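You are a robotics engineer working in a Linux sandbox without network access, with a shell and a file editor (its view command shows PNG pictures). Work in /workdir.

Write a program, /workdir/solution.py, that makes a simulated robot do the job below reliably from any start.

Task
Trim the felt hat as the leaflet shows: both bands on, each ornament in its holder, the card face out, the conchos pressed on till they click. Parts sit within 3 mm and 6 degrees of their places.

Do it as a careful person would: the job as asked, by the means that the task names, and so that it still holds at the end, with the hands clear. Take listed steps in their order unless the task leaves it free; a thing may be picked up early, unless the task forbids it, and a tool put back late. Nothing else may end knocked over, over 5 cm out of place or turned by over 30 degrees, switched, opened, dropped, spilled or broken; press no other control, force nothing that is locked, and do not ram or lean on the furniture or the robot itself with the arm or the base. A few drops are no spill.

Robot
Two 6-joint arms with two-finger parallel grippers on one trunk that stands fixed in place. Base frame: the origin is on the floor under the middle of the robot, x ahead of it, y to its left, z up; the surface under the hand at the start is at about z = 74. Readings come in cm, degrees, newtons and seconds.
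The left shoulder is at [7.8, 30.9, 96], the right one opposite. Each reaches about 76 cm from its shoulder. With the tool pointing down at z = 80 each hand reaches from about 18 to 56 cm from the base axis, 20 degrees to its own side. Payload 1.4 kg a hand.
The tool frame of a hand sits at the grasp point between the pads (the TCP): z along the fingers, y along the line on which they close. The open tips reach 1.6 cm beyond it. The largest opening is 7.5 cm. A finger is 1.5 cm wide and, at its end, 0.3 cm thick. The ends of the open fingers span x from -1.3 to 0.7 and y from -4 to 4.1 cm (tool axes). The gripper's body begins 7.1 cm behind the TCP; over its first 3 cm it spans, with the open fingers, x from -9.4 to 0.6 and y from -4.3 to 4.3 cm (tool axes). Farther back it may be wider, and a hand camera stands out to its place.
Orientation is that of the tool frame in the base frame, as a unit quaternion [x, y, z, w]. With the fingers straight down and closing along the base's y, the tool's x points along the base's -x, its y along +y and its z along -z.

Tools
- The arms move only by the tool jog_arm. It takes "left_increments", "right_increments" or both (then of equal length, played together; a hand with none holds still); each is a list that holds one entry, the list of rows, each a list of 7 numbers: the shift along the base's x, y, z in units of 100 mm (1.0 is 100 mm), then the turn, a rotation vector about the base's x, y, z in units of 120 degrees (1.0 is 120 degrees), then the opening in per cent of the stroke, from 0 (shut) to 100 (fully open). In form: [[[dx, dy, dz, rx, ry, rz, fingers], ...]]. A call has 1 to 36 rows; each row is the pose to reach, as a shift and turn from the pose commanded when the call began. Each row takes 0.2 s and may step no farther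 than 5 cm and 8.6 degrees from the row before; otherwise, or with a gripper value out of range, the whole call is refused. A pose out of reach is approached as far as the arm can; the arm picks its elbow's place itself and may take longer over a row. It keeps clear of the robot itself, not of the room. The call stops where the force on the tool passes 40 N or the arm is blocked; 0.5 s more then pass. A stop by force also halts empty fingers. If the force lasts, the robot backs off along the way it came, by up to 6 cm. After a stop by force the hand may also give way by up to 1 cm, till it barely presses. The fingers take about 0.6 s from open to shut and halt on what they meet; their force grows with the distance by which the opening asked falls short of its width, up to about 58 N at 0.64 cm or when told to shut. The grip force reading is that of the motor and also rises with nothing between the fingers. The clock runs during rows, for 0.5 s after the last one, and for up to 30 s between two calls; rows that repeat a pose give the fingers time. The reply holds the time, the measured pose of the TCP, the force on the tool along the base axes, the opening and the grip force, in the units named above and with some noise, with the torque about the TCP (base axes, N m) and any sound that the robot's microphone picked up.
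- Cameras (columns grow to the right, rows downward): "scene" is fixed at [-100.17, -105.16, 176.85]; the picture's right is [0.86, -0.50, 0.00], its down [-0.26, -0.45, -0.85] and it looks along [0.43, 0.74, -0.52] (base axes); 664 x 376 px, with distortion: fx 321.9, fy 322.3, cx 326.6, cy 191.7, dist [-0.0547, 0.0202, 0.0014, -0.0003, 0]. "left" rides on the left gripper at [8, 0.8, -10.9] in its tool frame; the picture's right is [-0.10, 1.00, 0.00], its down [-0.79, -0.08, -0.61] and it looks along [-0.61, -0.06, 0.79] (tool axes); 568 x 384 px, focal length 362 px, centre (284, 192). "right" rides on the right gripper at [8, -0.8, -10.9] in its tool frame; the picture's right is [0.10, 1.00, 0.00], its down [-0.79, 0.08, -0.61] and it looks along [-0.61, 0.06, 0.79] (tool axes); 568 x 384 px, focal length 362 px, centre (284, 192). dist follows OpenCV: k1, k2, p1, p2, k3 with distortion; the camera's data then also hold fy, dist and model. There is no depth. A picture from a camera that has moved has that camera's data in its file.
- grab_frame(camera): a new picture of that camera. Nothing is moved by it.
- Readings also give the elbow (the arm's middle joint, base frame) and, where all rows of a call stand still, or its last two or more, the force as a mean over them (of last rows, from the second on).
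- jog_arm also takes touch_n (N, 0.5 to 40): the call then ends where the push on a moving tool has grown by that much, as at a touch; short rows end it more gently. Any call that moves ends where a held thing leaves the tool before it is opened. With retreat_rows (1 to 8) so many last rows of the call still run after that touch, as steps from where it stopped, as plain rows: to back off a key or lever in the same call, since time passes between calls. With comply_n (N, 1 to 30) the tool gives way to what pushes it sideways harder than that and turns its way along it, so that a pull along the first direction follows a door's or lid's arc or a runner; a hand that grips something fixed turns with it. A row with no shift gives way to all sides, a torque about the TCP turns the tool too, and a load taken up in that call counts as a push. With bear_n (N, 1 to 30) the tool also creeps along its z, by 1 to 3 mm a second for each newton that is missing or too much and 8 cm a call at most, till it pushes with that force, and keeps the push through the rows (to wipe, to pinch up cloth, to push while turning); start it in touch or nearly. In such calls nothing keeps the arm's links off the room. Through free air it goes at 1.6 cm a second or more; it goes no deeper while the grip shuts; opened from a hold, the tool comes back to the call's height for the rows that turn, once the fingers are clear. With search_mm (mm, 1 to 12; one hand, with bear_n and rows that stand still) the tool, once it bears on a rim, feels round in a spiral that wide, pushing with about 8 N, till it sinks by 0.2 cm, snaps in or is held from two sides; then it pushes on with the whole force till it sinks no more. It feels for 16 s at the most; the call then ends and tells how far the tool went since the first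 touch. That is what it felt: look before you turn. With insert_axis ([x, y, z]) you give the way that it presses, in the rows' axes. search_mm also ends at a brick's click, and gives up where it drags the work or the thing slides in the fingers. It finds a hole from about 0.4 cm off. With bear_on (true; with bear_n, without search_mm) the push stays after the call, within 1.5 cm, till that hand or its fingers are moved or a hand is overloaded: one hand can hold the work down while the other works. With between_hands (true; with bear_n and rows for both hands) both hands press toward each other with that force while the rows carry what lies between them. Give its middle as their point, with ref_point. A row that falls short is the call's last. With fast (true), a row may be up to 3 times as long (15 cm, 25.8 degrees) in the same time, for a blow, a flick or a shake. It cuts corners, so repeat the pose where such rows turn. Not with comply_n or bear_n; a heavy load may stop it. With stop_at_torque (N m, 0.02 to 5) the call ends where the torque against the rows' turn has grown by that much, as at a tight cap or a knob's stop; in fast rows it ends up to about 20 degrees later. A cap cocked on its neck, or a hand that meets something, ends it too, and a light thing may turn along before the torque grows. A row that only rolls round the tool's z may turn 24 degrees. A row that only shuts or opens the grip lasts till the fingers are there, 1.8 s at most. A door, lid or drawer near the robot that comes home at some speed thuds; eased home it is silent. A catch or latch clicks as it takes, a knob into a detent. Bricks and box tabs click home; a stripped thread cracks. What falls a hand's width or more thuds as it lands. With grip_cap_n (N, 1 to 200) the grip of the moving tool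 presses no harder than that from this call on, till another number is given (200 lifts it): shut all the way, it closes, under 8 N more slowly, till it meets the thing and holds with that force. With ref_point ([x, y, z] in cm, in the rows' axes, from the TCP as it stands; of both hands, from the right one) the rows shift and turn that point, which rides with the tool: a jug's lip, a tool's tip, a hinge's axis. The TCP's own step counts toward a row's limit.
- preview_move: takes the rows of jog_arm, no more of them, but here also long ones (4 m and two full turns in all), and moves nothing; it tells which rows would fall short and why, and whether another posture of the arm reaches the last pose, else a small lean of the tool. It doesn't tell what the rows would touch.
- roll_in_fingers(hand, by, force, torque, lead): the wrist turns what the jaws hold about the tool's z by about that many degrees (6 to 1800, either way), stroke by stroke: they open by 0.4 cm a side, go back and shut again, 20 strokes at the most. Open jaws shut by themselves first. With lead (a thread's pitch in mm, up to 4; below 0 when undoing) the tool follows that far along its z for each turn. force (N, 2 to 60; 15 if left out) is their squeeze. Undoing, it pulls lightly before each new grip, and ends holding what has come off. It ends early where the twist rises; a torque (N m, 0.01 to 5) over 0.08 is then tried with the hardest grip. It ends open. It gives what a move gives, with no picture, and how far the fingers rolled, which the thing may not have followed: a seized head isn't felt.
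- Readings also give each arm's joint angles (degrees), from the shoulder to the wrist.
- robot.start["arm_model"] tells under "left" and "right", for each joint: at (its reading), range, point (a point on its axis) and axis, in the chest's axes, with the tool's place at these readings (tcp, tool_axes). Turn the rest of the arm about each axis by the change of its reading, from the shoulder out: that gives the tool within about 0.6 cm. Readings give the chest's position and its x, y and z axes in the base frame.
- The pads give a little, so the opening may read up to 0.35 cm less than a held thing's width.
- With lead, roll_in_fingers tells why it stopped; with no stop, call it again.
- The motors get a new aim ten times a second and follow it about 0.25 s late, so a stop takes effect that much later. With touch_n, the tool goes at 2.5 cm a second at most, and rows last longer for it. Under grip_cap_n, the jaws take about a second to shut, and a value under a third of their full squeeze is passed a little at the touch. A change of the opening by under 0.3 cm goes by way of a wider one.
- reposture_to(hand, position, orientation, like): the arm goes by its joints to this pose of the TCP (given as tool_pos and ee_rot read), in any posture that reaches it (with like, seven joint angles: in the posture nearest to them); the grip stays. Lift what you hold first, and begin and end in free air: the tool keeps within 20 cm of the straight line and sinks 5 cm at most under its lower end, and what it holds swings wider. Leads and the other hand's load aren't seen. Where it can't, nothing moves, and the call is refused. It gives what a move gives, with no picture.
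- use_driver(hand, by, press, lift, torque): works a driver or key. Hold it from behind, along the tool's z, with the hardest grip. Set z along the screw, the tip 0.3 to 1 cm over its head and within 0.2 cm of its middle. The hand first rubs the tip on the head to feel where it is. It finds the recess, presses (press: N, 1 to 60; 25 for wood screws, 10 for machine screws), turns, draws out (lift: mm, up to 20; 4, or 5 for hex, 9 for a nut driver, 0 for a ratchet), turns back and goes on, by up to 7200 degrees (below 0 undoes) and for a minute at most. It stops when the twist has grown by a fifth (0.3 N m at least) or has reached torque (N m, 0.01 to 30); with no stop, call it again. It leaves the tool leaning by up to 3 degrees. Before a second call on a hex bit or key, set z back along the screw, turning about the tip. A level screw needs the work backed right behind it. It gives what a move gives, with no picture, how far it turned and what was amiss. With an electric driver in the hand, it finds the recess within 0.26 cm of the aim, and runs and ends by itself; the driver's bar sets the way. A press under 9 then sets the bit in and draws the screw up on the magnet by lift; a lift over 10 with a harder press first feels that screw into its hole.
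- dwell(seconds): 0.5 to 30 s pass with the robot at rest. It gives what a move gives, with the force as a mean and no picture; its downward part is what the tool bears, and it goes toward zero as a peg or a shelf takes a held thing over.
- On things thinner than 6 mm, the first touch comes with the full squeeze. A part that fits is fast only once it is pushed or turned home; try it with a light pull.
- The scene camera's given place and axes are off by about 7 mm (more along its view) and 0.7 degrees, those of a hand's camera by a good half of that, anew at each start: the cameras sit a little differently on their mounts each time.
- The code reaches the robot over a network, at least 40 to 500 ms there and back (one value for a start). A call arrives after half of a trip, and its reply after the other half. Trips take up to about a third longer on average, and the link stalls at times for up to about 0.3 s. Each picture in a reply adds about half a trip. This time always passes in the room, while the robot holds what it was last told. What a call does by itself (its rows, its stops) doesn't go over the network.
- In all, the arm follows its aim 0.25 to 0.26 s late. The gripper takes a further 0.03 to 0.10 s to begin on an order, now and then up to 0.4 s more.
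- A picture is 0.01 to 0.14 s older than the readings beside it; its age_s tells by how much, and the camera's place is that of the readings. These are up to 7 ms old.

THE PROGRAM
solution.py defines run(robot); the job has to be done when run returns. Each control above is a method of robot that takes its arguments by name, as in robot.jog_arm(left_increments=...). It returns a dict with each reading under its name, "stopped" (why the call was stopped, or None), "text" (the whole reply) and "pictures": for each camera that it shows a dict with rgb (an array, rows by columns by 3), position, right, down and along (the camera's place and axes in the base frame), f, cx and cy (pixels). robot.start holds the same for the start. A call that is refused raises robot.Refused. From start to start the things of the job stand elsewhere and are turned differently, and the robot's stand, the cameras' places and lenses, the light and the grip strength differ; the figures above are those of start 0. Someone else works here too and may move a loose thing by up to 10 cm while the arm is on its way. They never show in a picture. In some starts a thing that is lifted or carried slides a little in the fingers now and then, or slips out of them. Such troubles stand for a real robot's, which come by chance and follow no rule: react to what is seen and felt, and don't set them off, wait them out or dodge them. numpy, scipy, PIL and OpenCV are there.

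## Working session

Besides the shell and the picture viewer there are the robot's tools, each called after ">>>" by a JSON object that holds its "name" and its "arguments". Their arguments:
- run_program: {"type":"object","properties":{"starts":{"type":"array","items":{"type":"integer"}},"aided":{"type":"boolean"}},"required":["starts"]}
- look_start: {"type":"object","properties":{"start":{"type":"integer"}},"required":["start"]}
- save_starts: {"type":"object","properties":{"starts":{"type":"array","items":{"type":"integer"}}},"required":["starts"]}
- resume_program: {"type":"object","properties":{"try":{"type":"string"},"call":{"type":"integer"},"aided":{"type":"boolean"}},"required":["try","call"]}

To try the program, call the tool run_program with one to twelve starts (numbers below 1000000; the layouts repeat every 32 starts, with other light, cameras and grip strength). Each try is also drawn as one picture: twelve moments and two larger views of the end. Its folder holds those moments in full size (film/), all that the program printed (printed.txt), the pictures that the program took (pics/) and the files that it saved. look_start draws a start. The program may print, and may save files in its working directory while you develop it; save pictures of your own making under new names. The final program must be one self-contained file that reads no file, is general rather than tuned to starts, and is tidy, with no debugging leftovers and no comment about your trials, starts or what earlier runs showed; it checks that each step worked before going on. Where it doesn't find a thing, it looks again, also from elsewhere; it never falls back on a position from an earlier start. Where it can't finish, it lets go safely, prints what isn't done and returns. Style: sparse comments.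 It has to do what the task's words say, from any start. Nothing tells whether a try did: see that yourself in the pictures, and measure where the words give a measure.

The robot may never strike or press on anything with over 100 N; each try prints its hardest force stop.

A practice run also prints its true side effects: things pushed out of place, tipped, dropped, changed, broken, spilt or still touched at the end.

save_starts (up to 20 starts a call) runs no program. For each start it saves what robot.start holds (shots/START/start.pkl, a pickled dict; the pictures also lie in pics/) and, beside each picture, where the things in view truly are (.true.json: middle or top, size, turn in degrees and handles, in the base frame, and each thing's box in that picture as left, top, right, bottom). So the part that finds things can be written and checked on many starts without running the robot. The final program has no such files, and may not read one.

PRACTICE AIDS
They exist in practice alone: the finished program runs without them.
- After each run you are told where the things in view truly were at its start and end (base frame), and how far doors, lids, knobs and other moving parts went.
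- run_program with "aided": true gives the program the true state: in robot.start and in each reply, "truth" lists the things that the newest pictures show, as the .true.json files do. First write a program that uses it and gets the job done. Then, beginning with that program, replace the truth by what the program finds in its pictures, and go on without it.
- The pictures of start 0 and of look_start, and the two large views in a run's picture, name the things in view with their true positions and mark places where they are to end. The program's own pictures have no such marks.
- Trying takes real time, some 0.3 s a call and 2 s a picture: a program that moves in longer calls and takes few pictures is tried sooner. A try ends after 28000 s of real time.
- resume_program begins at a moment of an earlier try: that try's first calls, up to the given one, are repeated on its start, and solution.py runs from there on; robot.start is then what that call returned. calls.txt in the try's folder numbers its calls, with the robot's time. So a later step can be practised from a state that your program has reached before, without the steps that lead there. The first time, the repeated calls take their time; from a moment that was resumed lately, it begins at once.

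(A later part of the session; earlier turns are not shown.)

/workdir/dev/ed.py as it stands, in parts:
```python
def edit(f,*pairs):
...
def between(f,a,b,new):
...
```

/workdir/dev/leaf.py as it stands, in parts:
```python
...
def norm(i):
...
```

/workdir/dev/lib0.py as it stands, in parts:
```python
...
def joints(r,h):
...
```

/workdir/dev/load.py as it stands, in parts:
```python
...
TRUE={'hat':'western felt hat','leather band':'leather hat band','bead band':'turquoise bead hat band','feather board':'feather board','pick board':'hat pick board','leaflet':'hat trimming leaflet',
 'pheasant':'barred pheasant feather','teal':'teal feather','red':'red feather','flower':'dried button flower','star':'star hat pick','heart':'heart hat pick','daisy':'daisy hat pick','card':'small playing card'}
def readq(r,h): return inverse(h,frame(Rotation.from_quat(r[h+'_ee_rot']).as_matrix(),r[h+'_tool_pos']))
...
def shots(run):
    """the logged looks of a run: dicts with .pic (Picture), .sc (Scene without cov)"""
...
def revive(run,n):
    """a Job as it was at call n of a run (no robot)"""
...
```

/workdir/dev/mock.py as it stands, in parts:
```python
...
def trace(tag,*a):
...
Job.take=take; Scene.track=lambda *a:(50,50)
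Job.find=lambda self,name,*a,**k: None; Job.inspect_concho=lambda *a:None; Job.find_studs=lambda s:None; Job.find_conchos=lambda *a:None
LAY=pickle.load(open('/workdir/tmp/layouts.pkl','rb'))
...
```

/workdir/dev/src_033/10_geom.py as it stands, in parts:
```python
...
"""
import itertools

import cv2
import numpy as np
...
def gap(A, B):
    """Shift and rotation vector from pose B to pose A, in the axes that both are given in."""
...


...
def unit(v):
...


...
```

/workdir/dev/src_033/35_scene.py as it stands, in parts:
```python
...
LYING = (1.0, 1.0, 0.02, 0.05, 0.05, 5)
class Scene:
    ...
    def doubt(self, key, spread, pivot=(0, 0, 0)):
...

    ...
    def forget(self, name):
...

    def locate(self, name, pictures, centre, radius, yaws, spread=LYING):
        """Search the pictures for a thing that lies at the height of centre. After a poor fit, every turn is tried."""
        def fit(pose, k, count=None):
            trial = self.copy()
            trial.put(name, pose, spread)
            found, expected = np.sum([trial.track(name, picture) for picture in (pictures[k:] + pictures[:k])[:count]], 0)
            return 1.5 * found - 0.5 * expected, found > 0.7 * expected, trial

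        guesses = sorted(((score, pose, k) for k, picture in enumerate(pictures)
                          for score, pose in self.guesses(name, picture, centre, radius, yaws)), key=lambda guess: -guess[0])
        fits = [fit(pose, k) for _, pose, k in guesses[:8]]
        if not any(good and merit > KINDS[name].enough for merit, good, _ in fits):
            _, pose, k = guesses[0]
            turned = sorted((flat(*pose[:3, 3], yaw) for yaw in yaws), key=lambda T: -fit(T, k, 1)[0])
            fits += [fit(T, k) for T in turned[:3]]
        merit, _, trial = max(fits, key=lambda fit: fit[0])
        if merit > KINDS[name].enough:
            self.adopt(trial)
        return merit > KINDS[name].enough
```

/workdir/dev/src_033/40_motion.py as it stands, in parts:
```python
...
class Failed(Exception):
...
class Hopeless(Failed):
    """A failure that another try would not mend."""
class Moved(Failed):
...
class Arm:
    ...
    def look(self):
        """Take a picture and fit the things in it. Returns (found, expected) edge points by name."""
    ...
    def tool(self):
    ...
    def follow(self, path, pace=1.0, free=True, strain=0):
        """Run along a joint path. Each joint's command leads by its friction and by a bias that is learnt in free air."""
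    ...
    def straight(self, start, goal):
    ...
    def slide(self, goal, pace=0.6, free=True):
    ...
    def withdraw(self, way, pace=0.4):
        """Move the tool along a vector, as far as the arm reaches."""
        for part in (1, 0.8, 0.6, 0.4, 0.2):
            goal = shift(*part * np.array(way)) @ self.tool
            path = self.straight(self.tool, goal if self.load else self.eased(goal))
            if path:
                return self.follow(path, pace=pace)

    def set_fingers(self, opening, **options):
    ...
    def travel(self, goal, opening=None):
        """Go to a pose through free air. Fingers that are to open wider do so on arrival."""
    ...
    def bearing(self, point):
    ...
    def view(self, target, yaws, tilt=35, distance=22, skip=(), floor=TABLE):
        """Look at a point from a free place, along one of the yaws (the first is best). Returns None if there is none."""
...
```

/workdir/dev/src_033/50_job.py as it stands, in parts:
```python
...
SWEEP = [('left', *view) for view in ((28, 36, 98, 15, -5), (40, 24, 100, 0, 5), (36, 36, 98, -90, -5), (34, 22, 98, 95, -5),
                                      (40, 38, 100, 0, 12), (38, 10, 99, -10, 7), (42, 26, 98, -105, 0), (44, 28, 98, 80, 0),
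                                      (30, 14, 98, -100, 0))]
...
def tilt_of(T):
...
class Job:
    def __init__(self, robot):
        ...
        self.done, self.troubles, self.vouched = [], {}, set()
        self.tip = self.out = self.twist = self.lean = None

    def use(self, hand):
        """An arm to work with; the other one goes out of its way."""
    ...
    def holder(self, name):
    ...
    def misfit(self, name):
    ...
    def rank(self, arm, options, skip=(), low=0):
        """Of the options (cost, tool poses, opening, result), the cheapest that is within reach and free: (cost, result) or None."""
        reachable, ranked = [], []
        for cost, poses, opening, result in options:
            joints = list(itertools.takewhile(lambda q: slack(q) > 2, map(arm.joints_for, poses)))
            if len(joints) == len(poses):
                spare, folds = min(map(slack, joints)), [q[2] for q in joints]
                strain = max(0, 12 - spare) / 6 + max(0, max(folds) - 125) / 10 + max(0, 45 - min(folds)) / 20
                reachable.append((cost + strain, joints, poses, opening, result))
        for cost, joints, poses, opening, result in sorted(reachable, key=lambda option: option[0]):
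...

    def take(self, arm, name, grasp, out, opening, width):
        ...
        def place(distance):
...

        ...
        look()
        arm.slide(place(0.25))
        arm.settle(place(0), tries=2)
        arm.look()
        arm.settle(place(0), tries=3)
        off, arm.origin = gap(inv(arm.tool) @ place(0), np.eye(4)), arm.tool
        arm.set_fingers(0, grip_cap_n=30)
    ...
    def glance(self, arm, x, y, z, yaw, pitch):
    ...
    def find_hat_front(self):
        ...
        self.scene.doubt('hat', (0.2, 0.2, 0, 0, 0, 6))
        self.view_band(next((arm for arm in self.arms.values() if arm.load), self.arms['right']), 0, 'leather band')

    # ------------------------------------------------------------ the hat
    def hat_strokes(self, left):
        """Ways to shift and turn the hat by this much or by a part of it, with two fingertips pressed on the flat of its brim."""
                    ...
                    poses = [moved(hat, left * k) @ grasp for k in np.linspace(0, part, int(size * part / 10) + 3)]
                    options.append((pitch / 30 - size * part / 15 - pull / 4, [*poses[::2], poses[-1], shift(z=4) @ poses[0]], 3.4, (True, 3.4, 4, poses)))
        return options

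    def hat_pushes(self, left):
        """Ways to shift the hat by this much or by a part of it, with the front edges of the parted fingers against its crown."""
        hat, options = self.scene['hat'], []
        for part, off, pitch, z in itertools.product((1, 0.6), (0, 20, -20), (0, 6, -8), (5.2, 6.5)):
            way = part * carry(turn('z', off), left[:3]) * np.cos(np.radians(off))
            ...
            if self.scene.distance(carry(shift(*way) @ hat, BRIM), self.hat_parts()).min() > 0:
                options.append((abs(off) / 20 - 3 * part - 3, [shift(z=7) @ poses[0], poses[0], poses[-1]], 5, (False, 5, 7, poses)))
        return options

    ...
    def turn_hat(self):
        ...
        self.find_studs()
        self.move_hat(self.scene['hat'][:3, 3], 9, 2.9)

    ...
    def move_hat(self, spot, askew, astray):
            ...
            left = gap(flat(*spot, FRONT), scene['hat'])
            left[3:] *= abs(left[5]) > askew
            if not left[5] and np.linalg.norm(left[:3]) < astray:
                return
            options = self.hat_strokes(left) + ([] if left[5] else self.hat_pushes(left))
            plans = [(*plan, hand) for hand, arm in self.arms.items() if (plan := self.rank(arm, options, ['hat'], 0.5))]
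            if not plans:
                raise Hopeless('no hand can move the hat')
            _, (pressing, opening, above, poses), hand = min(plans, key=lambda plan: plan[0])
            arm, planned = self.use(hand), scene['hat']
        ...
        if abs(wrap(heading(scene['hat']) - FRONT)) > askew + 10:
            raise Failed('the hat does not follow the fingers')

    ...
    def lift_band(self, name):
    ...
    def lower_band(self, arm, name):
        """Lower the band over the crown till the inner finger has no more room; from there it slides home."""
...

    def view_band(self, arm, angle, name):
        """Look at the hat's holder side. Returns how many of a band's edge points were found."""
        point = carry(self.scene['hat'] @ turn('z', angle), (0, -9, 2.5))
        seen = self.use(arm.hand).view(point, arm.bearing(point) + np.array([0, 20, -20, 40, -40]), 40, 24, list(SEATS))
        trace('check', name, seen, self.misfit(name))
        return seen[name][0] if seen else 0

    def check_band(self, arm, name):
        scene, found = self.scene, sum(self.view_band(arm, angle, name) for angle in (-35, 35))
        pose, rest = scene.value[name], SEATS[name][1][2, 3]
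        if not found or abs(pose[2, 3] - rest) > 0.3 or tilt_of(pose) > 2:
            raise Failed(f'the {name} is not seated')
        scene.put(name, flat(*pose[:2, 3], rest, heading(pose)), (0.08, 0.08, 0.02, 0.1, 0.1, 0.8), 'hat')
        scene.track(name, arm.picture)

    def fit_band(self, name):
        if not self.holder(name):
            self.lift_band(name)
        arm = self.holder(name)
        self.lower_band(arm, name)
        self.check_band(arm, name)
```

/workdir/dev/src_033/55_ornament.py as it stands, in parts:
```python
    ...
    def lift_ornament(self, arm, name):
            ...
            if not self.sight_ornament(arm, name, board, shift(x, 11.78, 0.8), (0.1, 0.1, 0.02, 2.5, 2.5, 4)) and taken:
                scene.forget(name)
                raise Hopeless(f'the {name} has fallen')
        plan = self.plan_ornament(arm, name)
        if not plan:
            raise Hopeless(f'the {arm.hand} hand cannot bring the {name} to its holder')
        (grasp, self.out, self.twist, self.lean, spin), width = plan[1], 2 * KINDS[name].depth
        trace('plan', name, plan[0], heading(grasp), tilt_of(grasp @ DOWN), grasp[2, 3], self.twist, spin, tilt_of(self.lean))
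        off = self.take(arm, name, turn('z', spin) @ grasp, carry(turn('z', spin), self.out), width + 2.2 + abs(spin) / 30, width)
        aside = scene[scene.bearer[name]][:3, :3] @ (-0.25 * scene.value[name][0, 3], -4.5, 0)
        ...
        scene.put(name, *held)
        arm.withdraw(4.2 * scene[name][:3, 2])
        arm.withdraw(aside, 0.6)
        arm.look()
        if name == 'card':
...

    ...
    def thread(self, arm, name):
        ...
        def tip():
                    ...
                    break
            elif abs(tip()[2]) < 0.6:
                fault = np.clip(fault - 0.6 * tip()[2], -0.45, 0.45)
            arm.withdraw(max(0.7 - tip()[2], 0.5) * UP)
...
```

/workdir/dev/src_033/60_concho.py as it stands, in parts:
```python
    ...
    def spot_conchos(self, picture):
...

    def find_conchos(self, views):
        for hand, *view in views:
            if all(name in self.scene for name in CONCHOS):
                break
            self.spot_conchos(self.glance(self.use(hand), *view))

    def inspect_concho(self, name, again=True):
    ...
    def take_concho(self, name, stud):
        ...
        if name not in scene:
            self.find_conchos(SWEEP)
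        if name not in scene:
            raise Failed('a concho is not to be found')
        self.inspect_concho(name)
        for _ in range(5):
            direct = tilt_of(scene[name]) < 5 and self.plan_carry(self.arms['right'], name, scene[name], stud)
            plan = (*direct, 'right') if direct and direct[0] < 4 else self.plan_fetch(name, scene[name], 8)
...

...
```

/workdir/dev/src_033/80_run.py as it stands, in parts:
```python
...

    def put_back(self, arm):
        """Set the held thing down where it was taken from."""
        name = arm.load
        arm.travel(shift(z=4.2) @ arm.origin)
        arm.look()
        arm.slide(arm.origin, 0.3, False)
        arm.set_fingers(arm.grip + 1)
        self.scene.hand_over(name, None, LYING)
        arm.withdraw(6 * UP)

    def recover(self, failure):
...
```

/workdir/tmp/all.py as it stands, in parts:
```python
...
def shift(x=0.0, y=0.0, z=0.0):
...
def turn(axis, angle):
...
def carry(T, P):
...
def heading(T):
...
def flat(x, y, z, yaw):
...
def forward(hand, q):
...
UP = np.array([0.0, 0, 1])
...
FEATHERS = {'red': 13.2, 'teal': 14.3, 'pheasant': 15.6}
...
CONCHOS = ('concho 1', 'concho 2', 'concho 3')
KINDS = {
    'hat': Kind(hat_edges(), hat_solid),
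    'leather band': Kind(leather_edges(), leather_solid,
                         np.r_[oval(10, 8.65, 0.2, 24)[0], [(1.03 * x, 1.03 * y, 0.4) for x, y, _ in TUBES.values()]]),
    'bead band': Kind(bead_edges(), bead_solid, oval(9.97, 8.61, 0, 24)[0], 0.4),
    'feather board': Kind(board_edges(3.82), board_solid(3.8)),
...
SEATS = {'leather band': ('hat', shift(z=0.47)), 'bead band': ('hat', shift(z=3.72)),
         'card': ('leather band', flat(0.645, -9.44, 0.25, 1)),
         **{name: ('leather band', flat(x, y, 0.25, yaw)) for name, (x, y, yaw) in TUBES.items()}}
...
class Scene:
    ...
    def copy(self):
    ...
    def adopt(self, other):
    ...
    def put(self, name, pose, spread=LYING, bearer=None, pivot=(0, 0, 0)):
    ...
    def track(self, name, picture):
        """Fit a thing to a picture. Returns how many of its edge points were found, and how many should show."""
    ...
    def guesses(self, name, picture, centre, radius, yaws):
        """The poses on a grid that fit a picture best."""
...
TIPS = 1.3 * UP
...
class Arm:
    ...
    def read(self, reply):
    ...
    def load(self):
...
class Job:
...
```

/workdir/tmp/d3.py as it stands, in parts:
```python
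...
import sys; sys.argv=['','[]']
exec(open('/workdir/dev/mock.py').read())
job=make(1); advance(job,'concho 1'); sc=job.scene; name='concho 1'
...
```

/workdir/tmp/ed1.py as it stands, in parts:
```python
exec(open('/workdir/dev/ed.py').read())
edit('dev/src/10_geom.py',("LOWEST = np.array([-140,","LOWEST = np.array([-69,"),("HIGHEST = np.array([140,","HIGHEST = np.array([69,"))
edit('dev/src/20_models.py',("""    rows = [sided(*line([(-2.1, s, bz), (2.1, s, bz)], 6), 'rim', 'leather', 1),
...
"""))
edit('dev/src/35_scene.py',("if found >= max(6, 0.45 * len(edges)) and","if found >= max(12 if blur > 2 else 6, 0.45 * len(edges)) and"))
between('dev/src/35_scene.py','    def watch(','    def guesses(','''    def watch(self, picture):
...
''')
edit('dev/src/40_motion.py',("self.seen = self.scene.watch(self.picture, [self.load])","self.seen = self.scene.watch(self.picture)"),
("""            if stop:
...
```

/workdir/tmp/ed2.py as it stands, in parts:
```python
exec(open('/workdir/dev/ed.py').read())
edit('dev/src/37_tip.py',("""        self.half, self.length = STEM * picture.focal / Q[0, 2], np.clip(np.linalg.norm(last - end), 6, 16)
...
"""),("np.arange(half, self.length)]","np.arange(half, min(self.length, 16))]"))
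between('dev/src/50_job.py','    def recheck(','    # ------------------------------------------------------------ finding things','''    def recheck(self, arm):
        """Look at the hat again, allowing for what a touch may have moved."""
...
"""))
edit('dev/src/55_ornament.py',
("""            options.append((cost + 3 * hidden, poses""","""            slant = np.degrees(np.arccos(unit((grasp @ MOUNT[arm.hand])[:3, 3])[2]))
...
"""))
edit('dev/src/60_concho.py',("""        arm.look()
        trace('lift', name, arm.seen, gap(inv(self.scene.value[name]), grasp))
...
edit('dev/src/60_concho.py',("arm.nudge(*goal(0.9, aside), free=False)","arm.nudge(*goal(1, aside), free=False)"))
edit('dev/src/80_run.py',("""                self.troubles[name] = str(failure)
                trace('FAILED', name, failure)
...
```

```bash
cd /workdir && export OMP_NUM_THREADS=1 && cat > dev/tips.py <<'E'
exec(open('/workdir/dev/load.py').read())
run,h,a,b=sys.argv[1],sys.argv[2],int(sys.argv[3]),int(sys.argv[4])
L=pickle.load(open(f'/workdir/runs/{run}/log.pkl','rb'))['log']
for e in L:
    r=e['r']
    if a<=e['n']<=b and h+'_tool_pos' in r:
        T=forward(h,readq(r,h)); t=[t for t in r.get('truth',[]) if t['name']==TRUE[sys.argv[5] if len(sys.argv)>5 else 'hat']]
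        print(e['n'],e['name'][:4],carry(T,TIPS),round(heading(T)),r[h+'_wrist_force'],t and (t[0]['centre'],t[0]['yaw'],t[0]['tilt']))
E
python3 dev/tips.py 033_start171 left 88 98; echo; python3 dev/tips.py 033_start171 right 107 118; echo;  python3 dev/tips.py 033_start171 left 126 137; echo; python3 dev/tips.py 033_start171 right 29 51
```

```text
88 jog_ [37.43  7.11 78.38] 162 [0.4, -0.6, 1.4] ([34.0, -6.0, 79.6], -80.0, 0)
90 jog_ [37.57  7.16 75.52] 162 [0.0, -0.6, 1.3] ([34.0, -6.0, 79.6], -80.0, 0)
91 jog_ [37.47  7.02 75.1 ] 162 [-1.7, 2.4, 5.9] ([34.0, -6.0, 79.6], -80.0, 0)
92 jog_ [37.63  7.26 75.03] 162 [0.6, -1.2, 8.7] ([34.0, -6.0, 79.6], -80.0, 0)
93 jog_ [37.99  7.41 75.1 ] 159 [-8.0, -0.1, 6.2] ([33.4, -5.6, 79.6], -84.0, 0)
94 jog_ [39.12  7.68 75.07] 156 [-8.8, 1.2, 6.7] ([32.5, -4.5, 79.6], -91.0, 0)
95 jog_ [40.11  7.69 75.08] 153 [-8.3, 1.6, 5.6] ([31.8, -3.4, 79.6], -99.0, 0)
96 jog_ [39.98  7.61 75.17] 153 [0.9, -0.4, 1.5] ([31.8, -3.4, 79.6], -99.0, 0)
97 jog_ [40.01  7.58 79.27] 152 [-0.5, 0.7, -2.7] ([31.8, -3.4, 79.6], -99.0, 0)
98 jog_ [24.76 43.7  99.87] -178 [4.8, 0.2, 2.1] ([31.8, -3.4, 79.6], -99.0, 0)

107 jog_ [ 35.92 -15.94  78.54] -156 [0.5, -0.4, 1.3] ([31.8, -3.4, 79.6], -99.0, 0)
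109 jog_ [ 36.1  -15.69  75.51] -156 [-0.1, 0.6, 2.8] ([31.8, -3.4, 79.6], -99.0, 0)
110 jog_ [ 35.67 -15.84  74.89] -156 [-0.2, 0.1, 5.6] ([31.8, -3.4, 79.6], -99.0, 0)
111 jog_ [ 35.69 -15.78  74.84] -156 [-5.0, -2.4, 8.7] ([31.8, -3.4, 79.6], -99.0, 0)
112 jog_ [ 36.58 -16.26  74.9 ] -154 [-7.0, -0.8, 6.3] ([31.3, -4.0, 79.6], -94.0, 0)
113 jog_ [ 39.07 -16.4   74.88] -152 [-6.3, -1.0, 3.8] ([31.5, -4.9, 79.6], -88.0, 0)
114 jog_ [ 39.24 -16.4   74.89] -150 [-8.2, -2.6, 4.8] ([31.3, -5.1, 79.6], -86.0, 0)
115 jog_ [ 41.37 -16.23  74.79] -147 [-7.8, -2.9, 4.8] ([31.5, -5.6, 79.6], -82.0, 0)
116 jog_ [ 41.3  -16.14  74.85] -147 [1.2, 0.7, 1.1] ([31.5, -5.7, 79.6], -82.0, 0)
117 jog_ [ 41.27 -16.17  79.03] -147 [-0.2, 0.1, -2.2] ([31.5, -5.7, 79.6], -82.0, 0)
118 jog_ [ 27.08 -10.12  93.22] -137 [4.3, 3.6, 0.9] ([31.5, -5.7, 79.6], -82.0, 0)

126 jog_ [35.17  7.24 78.29] 160 [0.6, 0.2, 1.8] ([31.5, -5.7, 79.6], -82.0, 0)
128 jog_ [35.54  7.42 75.59] 160 [0.6, 0.5, 2.1] ([31.5, -5.7, 79.6], -82.0, 0)
129 jog_ [35.14  7.46 75.08] 160 [1.8, -0.9, 6.1] ([31.5, -5.6, 79.6], -82.0, 0)
130 jog_ [35.26  7.57 75.02] 160 [-5.4, 3.0, 9.0] ([31.5, -5.6, 79.6], -82.0, 0)
131 jog_ [36.3   7.99 75.03] 161 [-6.3, 1.9, 7.9] ([30.9, -4.7, 79.6], -88.0, 0)
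132 jog_ [36.5   8.   75.06] 160 [-8.3, 2.5, 7.6] ([30.6, -4.4, 79.6], -90.0, 0)
133 jog_ [37.58  8.08 75.08] 160 [-8.5, 1.7, 6.6] ([30.3, -3.6, 79.6], -95.0, 0)
134 jog_ [38.8   8.21 75.01] 160 [-8.8, 2.6, 5.2] ([30.1, -2.8, 79.6], -100.0, 0)
135 jog_ [38.65  8.14 75.09] 160 [-0.7, -0.4, 1.7] ([30.1, -2.8, 79.6], -101.0, 0)
136 jog_ [38.65  8.08 79.35] 160 [-0.8, -0.5, -2.9] ([30.1, -2.8, 79.6], -101.0, 0)
137 jog_ [25.11 43.92 99.69] -177 [3.7, 1.4, 2.6] ([30.1, -2.8, 79.6], -101.0, 0)

29 jog_ [48.16 -5.61 78.36] -93 [-4.7, -2.9, 1.8] ([34.9, -4.8, 79.6], 5.0, 0)
31 jog_ [48.59 -5.1  75.83] -92 [-0.3, -0.4, 2.3] ([34.9, -4.8, 79.6], 5.0, 0)
32 jog_ [48.46 -5.35 75.45] -93 [4.6, 3.0, 0.5] ([34.9, -4.8, 79.6], 5.0, 0)
33 jog_ [48.26 -5.37 74.84] -93 [-4.1, -1.3, 4.8] ([34.9, -4.8, 79.6], 5.0, 0)
34 jog_ [48.22 -5.27 74.78] -92 [-8.4, -5.3, 8.4] ([34.9, -4.8, 79.6], 5.0, 0)
35 jog_ [48.29 -8.17 74.84] -102 [5.3, 5.9, 5.2] ([35.0, -6.0, 79.6], 0.0, 0)
36 jog_ [48.14 -8.6  74.87] -110 [7.2, 6.3, 5.1] ([35.0, -6.0, 79.6], 0.0, 0)
37 jog_ [ 47.1  -11.68  74.84] -119 [5.4, 5.3, 6.0] ([34.3, -7.6, 79.6], -6.0, 0)
38 jog_ [ 46.88 -12.07  74.85] -128 [6.4, 6.1, 6.1] ([34.3, -7.6, 79.6], -6.0, 0)
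39 jog_ [ 44.21 -14.86  74.77] -136 [7.5, 4.9, 7.3] ([32.3, -8.9, 79.6], -12.0, 0)
40 jog_ [ 43.96 -15.15  74.76] -144 [6.1, 4.7, 7.3] ([32.3, -8.9, 79.6], -12.0, 0)
41 jog_ [ 41.66 -16.57  74.74] -153 [6.2, 5.3, 8.6] ([31.8, -7.9, 79.6], -23.0, 0)
42 jog_ [ 39.24 -17.99  74.69] -161 [6.9, 4.1, 10.3] ([31.3, -7.6, 79.6], -34.0, 0)
43 jog_ [ 37.88 -18.44  74.66] -169 [7.5, 2.0, 11.5] ([31.3, -7.2, 79.6], -41.0, 0)
44 jog_ [ 34.8  -18.75  74.63] -177 [8.8, 1.0, 12.2] ([30.1, -6.8, 79.6], -49.0, 0)
45 jog_ [ 33.58 -18.78  74.64] 175 [8.6, -1.0, 14.2] ([30.2, -6.4, 79.6], -55.0, 0)
46 jog_ [ 33.52 -18.74  74.59] 175 [4.9, -4.7, 18.9] ([30.2, -6.4, 79.6], -55.0, 0)
47 jog_ [ 33.51 -18.75  74.58] 175 [6.2, -5.6, 18.9] ([30.2, -6.4, 79.6], -55.0, 0)
48 jog_ [ 33.5  -18.71  74.58] 175 [5.1, -5.6, 19.8] ([30.2, -6.4, 79.6], -55.0, 0)
49 jog_ [ 34.19 -18.75  74.81] 175 [2.3, -0.7, 2.0] ([30.2, -6.4, 79.6], -55.0, 0)
50 jog_ [ 34.43 -18.79  79.04] 175 [1.0, -0.4, -2.7] ([30.2, -6.4, 79.6], -55.0, 0)
51 jog_ [ 27.64 -10.82  93.34] -138 [-0.6, 0.3, -3.4] ([30.2, -6.4, 79.6], -55.0, 0)
```

```bash
cd /workdir && export OMP_NUM_THREADS=1 && cat > tmp/x.py <<'E'
exec(open('/workdir/dev/load.py').read())
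job,S,L=revive('033_start184',775); arm=job.arms['left']; sc=job.scene
plan=job.plan_ornament(arm,'pheasant'); grasp,out,twist,lean,spin=plan[1]; print(plan[0],out,spin)
g=turn('z',spin)@grasp
for n in (775,778):
    sc.adopt([s for s in S if s['n']==n][0]['sc'].copy())
    for d in (7.3,5.3,4,2,0):
        T=sc['pheasant']@shift(z=d)@g; print(n,d,arm.joints_for(T),arm.joints_for(arm.eased(T)))
    print(arm.q, sc.joints['left'])
S,L=shots('033_start171')
P=[s for s in S if 157<s['n']<=163]; before=[s for s in S if s['n']<=157][-1]
print([s['n'] for s in P])
sc=P[-1]['sc'].copy(); sc.cov=sc.cov.astype(float)
for yaw in range(-102,-55,7):
    t=sc.copy(); t.put('hat',flat(30.7,-5.5,74,yaw)); print(yaw,[t.track('hat',s['pic']) for s in P],t['hat'][:2,3],heading(t['hat']))
for s in P: print([(round(a,1),T[:2,3],heading(T)) for a,T in sc.guesses('hat',s['pic'],np.array([35,-5,74.]),8,-89.85+np.arange(-70,71,7))])
E
timeout 300 python3 tmp/x.py
```

```text
6.3448251236375945 [0.  0.  5.3] 25
775 7.3 [ -4.86  49.73  46.73  84.57 -16.3  115.55] [ -4.86  49.73  46.73  84.57 -16.3  115.55]
775 5.3 [ -4.96  48.63  53.25  79.11 -16.3  115.65] [ -4.96  48.63  53.25  79.11 -16.3  115.65]
775 4 [ -5.03  48.32  56.75  75.9  -16.29 115.72] [ -5.03  48.32  56.75  75.9  -16.29 115.72]
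775 2 [ -5.13  48.3   61.33  71.32 -16.29 115.82] [ -5.13  48.3   61.33  71.32 -16.29 115.82]
775 0 [ -5.23  48.72  65.14  67.06 -16.28 115.93] [ -5.23  48.72  65.14  67.06 -16.28 115.93]
[-19.45  23.71  92.85  41.79   6.69  11.62] [-19.45  23.71  92.85  41.79   6.69  11.62]
778 7.3 [ -5.46  41.5   61.49  74.49 -15.4  120.67] [ -5.46  41.5   61.49  74.49 -15.4  120.67]
778 5.3 [ -5.56  41.51  66.02  69.93 -15.39 120.77] [ -5.56  41.51  66.02  69.93 -15.39 120.77]
778 4 [ -5.62  41.75  68.58  67.11 -15.38 120.83] [ -5.62  41.75  68.58  67.11 -15.38 120.83]
778 2 [ -5.71  42.41  72.03  62.98 -15.37 120.92] [ -5.71  42.41  72.03  62.98 -15.37 120.92]
778 0 [ -5.8   43.4   74.96  59.04 -15.36 121.02] [ -5.8   43.4   74.96  59.04 -15.36 121.02]
[-19.45  23.71  92.85  41.79   6.69  11.62] [ -5.18  48.42  54.5   78.12 -16.21 115.44]
[161, 163]
-102 [(37, 53), (47, 62)] [30.62 -5.77] -91.74763184740696
-95 [(47, 56), (47, 62)] [30.64 -5.83] -86.709058474775
-88 [(62, 69), (48, 61)] [30.7  -5.84] -81.33075849370604
-81 [(62, 68), (48, 61)] [30.69 -5.84] -81.22216263424673
-74 [(62, 67), (48, 61)] [30.69 -5.85] -81.11053334581057
-67 [(52, 76), (52, 69)] [30.89 -5.26] -63.72281256804148
-60 [(52, 77), (52, 69)] [30.89 -5.27] -63.60443155389855
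[(np.float64(12.5), array([30.6, -5.8]), np.float64(-40.849999999999994)), (np.float64(11.0), array([30.6, -5.8]), np.float64(-19.849999999999998)), (np.float64(10.7), array([31.5, -4.9]), np.float64(-68.85)), (np.float64(9.8), array([32.4, -3.1]), np.float64(-19.849999999999998))]
[(np.float64(15.8), array([30.6, -4.9]), np.float64(-152.85000000000002)), (np.float64(12.5), array([30.6, -6.7]), np.float64(-131.85)), (np.float64(12.3), array([30.6, -4.9]), np.float64(-19.849999999999998)), (np.float64(11.5), array([30.6, -5.8]), np.float64(-82.85))]
```

```bash
cd /workdir && export OMP_NUM_THREADS=1 && cat dev/ed.py && cat > tmp/e.py <<'E'
exec(open('/workdir/dev/ed.py').read())
between('35_scene.py','    def locate(self','ZZZZ' if 0 else None,'') if 0 else None
s=open('/workdir/dev/src/35_scene.py').read()
s=s[:s.index('    def locate(self')]+'''    def locate(self, name, pictures, centre, radius, yaws, spread=LYING):
        """Search the pictures for a thing that lies at the height of centre: first for its place, then for its turn."""
        def fit(pose, k, count=None):
            trial = self.copy()
            trial.put(name, pose, spread)
            found, expected = np.sum([trial.track(name, picture) for picture in (pictures[k:] + pictures[:k])[:count]], 0)
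            return 1.5 * found - 0.5 * expected, trial

        guesses = sorted(((score, pose, k) for k, picture in enumerate(pictures)
                          for score, pose in self.guesses(name, picture, centre, radius, yaws)), key=lambda guess: -guess[0])
        fits = [fit(pose, k) for _, pose, k in guesses[:8]]
        _, pose, k = guesses[np.argmax([max(merit, KINDS[name].enough) for merit, _ in fits])]
        turned = sorted((flat(*pose[:3, 3], yaw) for yaw in yaws), key=lambda T: -fit(T, k, 1)[0])
        merit, trial = max(fits + [fit(T, k) for T in turned[:3]], key=lambda fit: fit[0])
        if merit > KINDS[name].enough:
            self.adopt(trial)
        return merit > KINDS[name].enough
'''
open('/workdir/dev/src/35_scene.py','w').write(s)
edit('40_motion.py',('''        """Move the tool along a vector, as far as the arm reaches."""
        for part in (1, 0.8, 0.6, 0.4, 0.2):
            goal = shift(*part * np.array(way)) @ self.tool
            path = self.straight(self.tool, goal if self.load else self.eased(goal))
            if path:
                return self.follow(path, pace=pace)
''','''        """Move the tool along a vector, as far as the arm reaches. Returns how far it got."""
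        start = self.tool
        for part in np.arange(1, 0.1, -0.1):
            goal = shift(*part * way) @ start
            if path := self.straight(start, goal if self.load else self.eased(goal)):
                self.follow(path, pace)
                if gap(goal, self.tool)[:3] @ unit(way) > 0.7:
                    self.follow(path[-1:], pace)
                break
        return gap(self.tool, start)[:3] @ unit(way)
'''))
edit('50_job.py',
('''        self.tip = self.out = self.twist = self.lean = None
''','''        self.misses, self.chance = 0, np.random.default_rng(0)
        self.tip = self.out = self.twist = self.lean = None
'''),
('''the cheapest that is within reach and free: (cost, result) or None."""
''','''the cheapest that is within reach and free: (cost, result) or None.

        After a miss the costs are shuffled a little, so that another way gets its turn.
        """
'''),
('''                strain = max(0, 12 - spare) / 6 + max(0, max(folds) - 125) / 10 + max(0, 45 - min(folds)) / 20
                reachable.append((cost + strain, joints''','''                strain = (max(0, 12 - spare) / 6) ** 2 + max(0, max(folds) - 125) / 10 + max(0, 48 - min(folds)) / 12
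                reachable.append((cost + strain + 0.7 * self.misses * self.chance.random(), joints'''),
('''        arm.slide(place(0.25))
''','''        arm.slide(place(0.25))
        if np.linalg.norm(gap(arm.tool, place(0.25))[:3]) > 2.5:
            arm.withdraw(3 * unit(carry(scene[name], out) - scene[name][:3, 3]))
            raise Failed(f'the fingers land on the {name}')
'''),
('''                    options.append((pitch / 30 - size * part / 15 - pull / 4, [*poses[::2], poses[-1], shift(z=4) @ poses[0]], 3.4, (True, 3.4, 4, poses)))
''','''                    cost = pitch / 30 + abs(y) / 3 - size * part / 15 - pull / 4
                    options.append((cost, [*poses[::2], poses[-1], shift(z=4) @ poses[0]], 3.4, (3.4, 4, poses)))
'''),
("(0, 20, -20), (0, 6, -8), (5.2, 6.5)):","(0, 20, -20, 45, -45), (0, 6, -8), (5.2, 6.5)):"),
("5, (False, 5, 7, poses)))","5, (5, 7, poses)))"),
("self.move_hat(self.scene['hat'][:3, 3], 9, 2.9)","self.move_hat(self.scene['hat'][:3, 3], 11, 2.9)"),
('''            left[3:] *= abs(left[5]) > askew
            if not left[5] and np.linalg.norm(left[:3]) < astray:
                return
            options = self.hat_strokes(left) + ([] if left[5] else self.hat_pushes(left))
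            plans = [(*plan, hand) for hand, arm in self.arms.items() if (plan := self.rank(arm, options, ['hat'], 0.5))]
            if not plans:
                raise Hopeless('no hand can move the hat')
            _, (pressing, opening, above, poses), hand''','''            pressing = abs(left[5]) > askew
            if not pressing and np.linalg.norm(left[:3]) < astray:
                return
            options = self.hat_strokes(left) if pressing else self.hat_pushes(left)
            plans = [(*plan, hand) for hand, arm in self.arms.items() if (plan := self.rank(arm, options, ['hat'], 0.5))]
            if not plans:
                break
            _, (opening, above, poses), hand'''),
('''            raise Failed('the hat does not follow the fingers')''','''            raise Failed('the hat cannot be turned')'''),
('''    def view_band(self, arm, angle, name):
        """Look at the hat's holder side. Returns how many of a band's edge points were found."""
        point = carry(self.scene['hat'] @ turn('z', angle), (0, -9, 2.5))
        seen = self.use(arm.hand).view(point, arm.bearing(point) + np.array([0, 20, -20, 40, -40]), 40, 24, list(SEATS))
        trace('check', name, seen, self.misfit(name))
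        return seen[name][0] if seen else 0

    def check_band(self, arm, name):
        scene, found = self.scene, sum(self.view_band(arm, angle, name) for angle in (-35, 35))
        pose, rest = scene.value[name], SEATS[name][1][2, 3]
        if not found or abs(pose[2, 3] - rest) > 0.3 or tilt_of(pose) > 2:
            raise Failed(f'the {name} is not seated')
        scene.put(name, flat(*pose[:2, 3], rest, heading(pose)), (0.08, 0.08, 0.02, 0.1, 0.1, 0.8), 'hat')
        scene.track(name, arm.picture)

    def fit_band(self, name):
        if not self.holder(name):
            self.lift_band(name)
        arm = self.holder(name)
        self.lower_band(arm, name)
        self.check_band(arm, name)
''','''    def view_hat(self, angle):
        """Look at the hat's holder side, with the hand that holds something or else is nearer. Returns the points found by name."""
        point = carry(self.scene['hat'] @ turn('z', angle), (0, -9, 2.5))
        arm = min(self.arms.values(), key=lambda arm: (not arm.load, np.linalg.norm(arm.tool[:3, 3] - point)))
        seen = self.use(arm.hand).view(point, arm.bearing(point) + np.array([0, 20, -20, 40, -40]), 40, 24, list(SEATS))
        trace('check', seen)
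        return Counter({name: found for name, (found, _) in (seen or {}).items()})

    def band_seated(self, name):
        scene, found = self.scene, self.view_hat(-35) + self.view_hat(35)
        if not found[name] and not found['hat'] and 'hat' not in self.vouched:
            raise Moved('hat')
        pose, rest = scene.value[name], SEATS[name][1][2, 3]
        trace('band', name, self.misfit(name))
        if not found[name] or abs(pose[2, 3] - rest) > 0.3 or tilt_of(pose) > 2:
            return False
        scene.put(name, flat(*pose[:2, 3], rest, heading(pose)), (0.08, 0.08, 0.02, 0.1, 0.1, 0.8), 'hat')
        self.view_hat(0)
        return True

    def fit_band(self, name):
        if self.scene.bearer[name] == 'hat':
            self.scene.doubt(name, (0.15, 0.15, 0.5, 2, 2, 6))
            if self.band_seated(name):
                return
        if not self.holder(name):
            self.lift_band(name)
        self.lower_band(self.holder(name), name)
        if not self.band_seated(name):
            raise Failed(f'the {name} is not seated')
'''),
('''        self.view_band(next((arm for arm in self.arms.values() if arm.load), self.arms['right']), 0, 'leather band')
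''','''        self.view_hat(0)
'''))
edit('10_geom.py',('import itertools\n','import itertools\nfrom collections import Counter\n'))
edit('55_ornament.py',
("width + 2.2 + abs(spin) / 30, width)","4.2 if name in FEATHERS else width + 2.2 + abs(spin) / 30, width)"),
('''        arm.withdraw(4.2 * scene[name][:3, 2])
        arm.withdraw(aside, 0.6)
''','''        if arm.withdraw(4.2 * scene[name][:3, 2]) < (3.3 if board == 'feather board' else 2.5):
            self.let_go(arm)
            raise Failed(f'the {name} does not come out of its rack')
        arm.withdraw(aside + UP, 0.6)
'''),
('''            elif abs(tip()[2]) < 0.6:
                fault = np.clip(fault - 0.6 * tip()[2], -0.45, 0.45)''','''            elif tip()[2] < 0.6:
                fault = np.clip(fault - 0.6 * tip()[2], -0.5, 0.8)'''))
edit('60_concho.py',('''        scene.forget(name)
        for picture in pictures:
''','''        scene.forget(name)
        if not pictures:
            return self.find_concho(name)
        for picture in pictures:
'''),
('''    def find_conchos(self, views):
        for hand, *view in views:
            if all(name in self.scene for name in CONCHOS):
                break
            self.spot_conchos(self.glance(self.use(hand), *view))
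''','''    def find_concho(self, name):
        """Look over the table till all conchos are known. The one that is wanted has to be among them."""
        for hand, *view in SWEEP:
            if all(other in self.scene for other in CONCHOS):
                break
            self.spot_conchos(self.glance(self.use(hand), *view))
        if name not in self.scene:
            raise Failed('a concho is not to be found')
'''),
('''            self.find_conchos(SWEEP)
        if name not in scene:
            raise Failed('a concho is not to be found')
''','''            self.find_concho(name)
'''))
edit('80_run.py',('''    def put_back(self, arm):
        """Set the held thing down where it was taken from."""
        name = arm.load
        arm.travel(shift(z=4.2) @ arm.origin)
        arm.look()
        arm.slide(arm.origin, 0.3, False)
''','''    def put_back(self, arm):
        arm.travel(shift(z=3.6) @ arm.origin)
        arm.look()
        self.let_go(arm)

    def let_go(self, arm):
        """Lower the held thing to where it was taken from."""
        name = arm.load
        arm.slide(arm.origin, 0.3, False)
'''),('for _ in range(5):\n            try:','for self.misses in range(5):\n            try:'))
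s=open('/workdir/dev/mock.py').read().replace("Job.find_conchos=lambda *a:None","Job.find_concho=lambda *a:None"); open('/workdir/dev/mock.py','w').write(s)
E
python3 tmp/e.py && dev/build.sh full && grep -n "view_band\|check_band\|find_conchos" dev/src/*.py dev/h1.py
```

```text
def edit(f,*pairs):
    f='/workdir/'+f; s=open(f).read()
    for a,b in pairs:
        assert a in s,a
        s=s.replace(a,b)
    open(f,'w').write(s)
def between(f,a,b,new):
    f='/workdir/'+f; s=open(f).read(); i=s.index(a); j=s.index(b,i) if b else len(s)
    open(f,'w').write(s[:i]+new+s[j:])Traceback (most recent call last):
  File "/workdir/tmp/e.py", line 23, in <module>
    edit('40_motion.py',('''        """Move the tool along a vector, as far as the arm reaches."""
    ~~~~^^^^^^^^^^^^^^^^^^^^^^^^^^^^^^^^^^^^^^^^^^^^^^^^^^^^^^^^^^^^^^^^^^^^^^^^^^^^^^^^^^^^^^^^^^
            for part in (1, 0.8, 0.6, 0.4, 0.2):
            ^^^^^^^^^^^^^^^^^^^^^^^^^^^^^^^^^^^^
    ...<13 lines>...
            return gap(self.tool, start)[:3] @ unit(way)
            ^^^^^^^^^^^^^^^^^^^^^^^^^^^^^^^^^^^^^^^^^^^^
    '''))
    ^^^^^
  File "<string>", line 2, in edit
FileNotFoundError: [Errno 2] No such file or directory: '/workdir/40_motion.py'
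```

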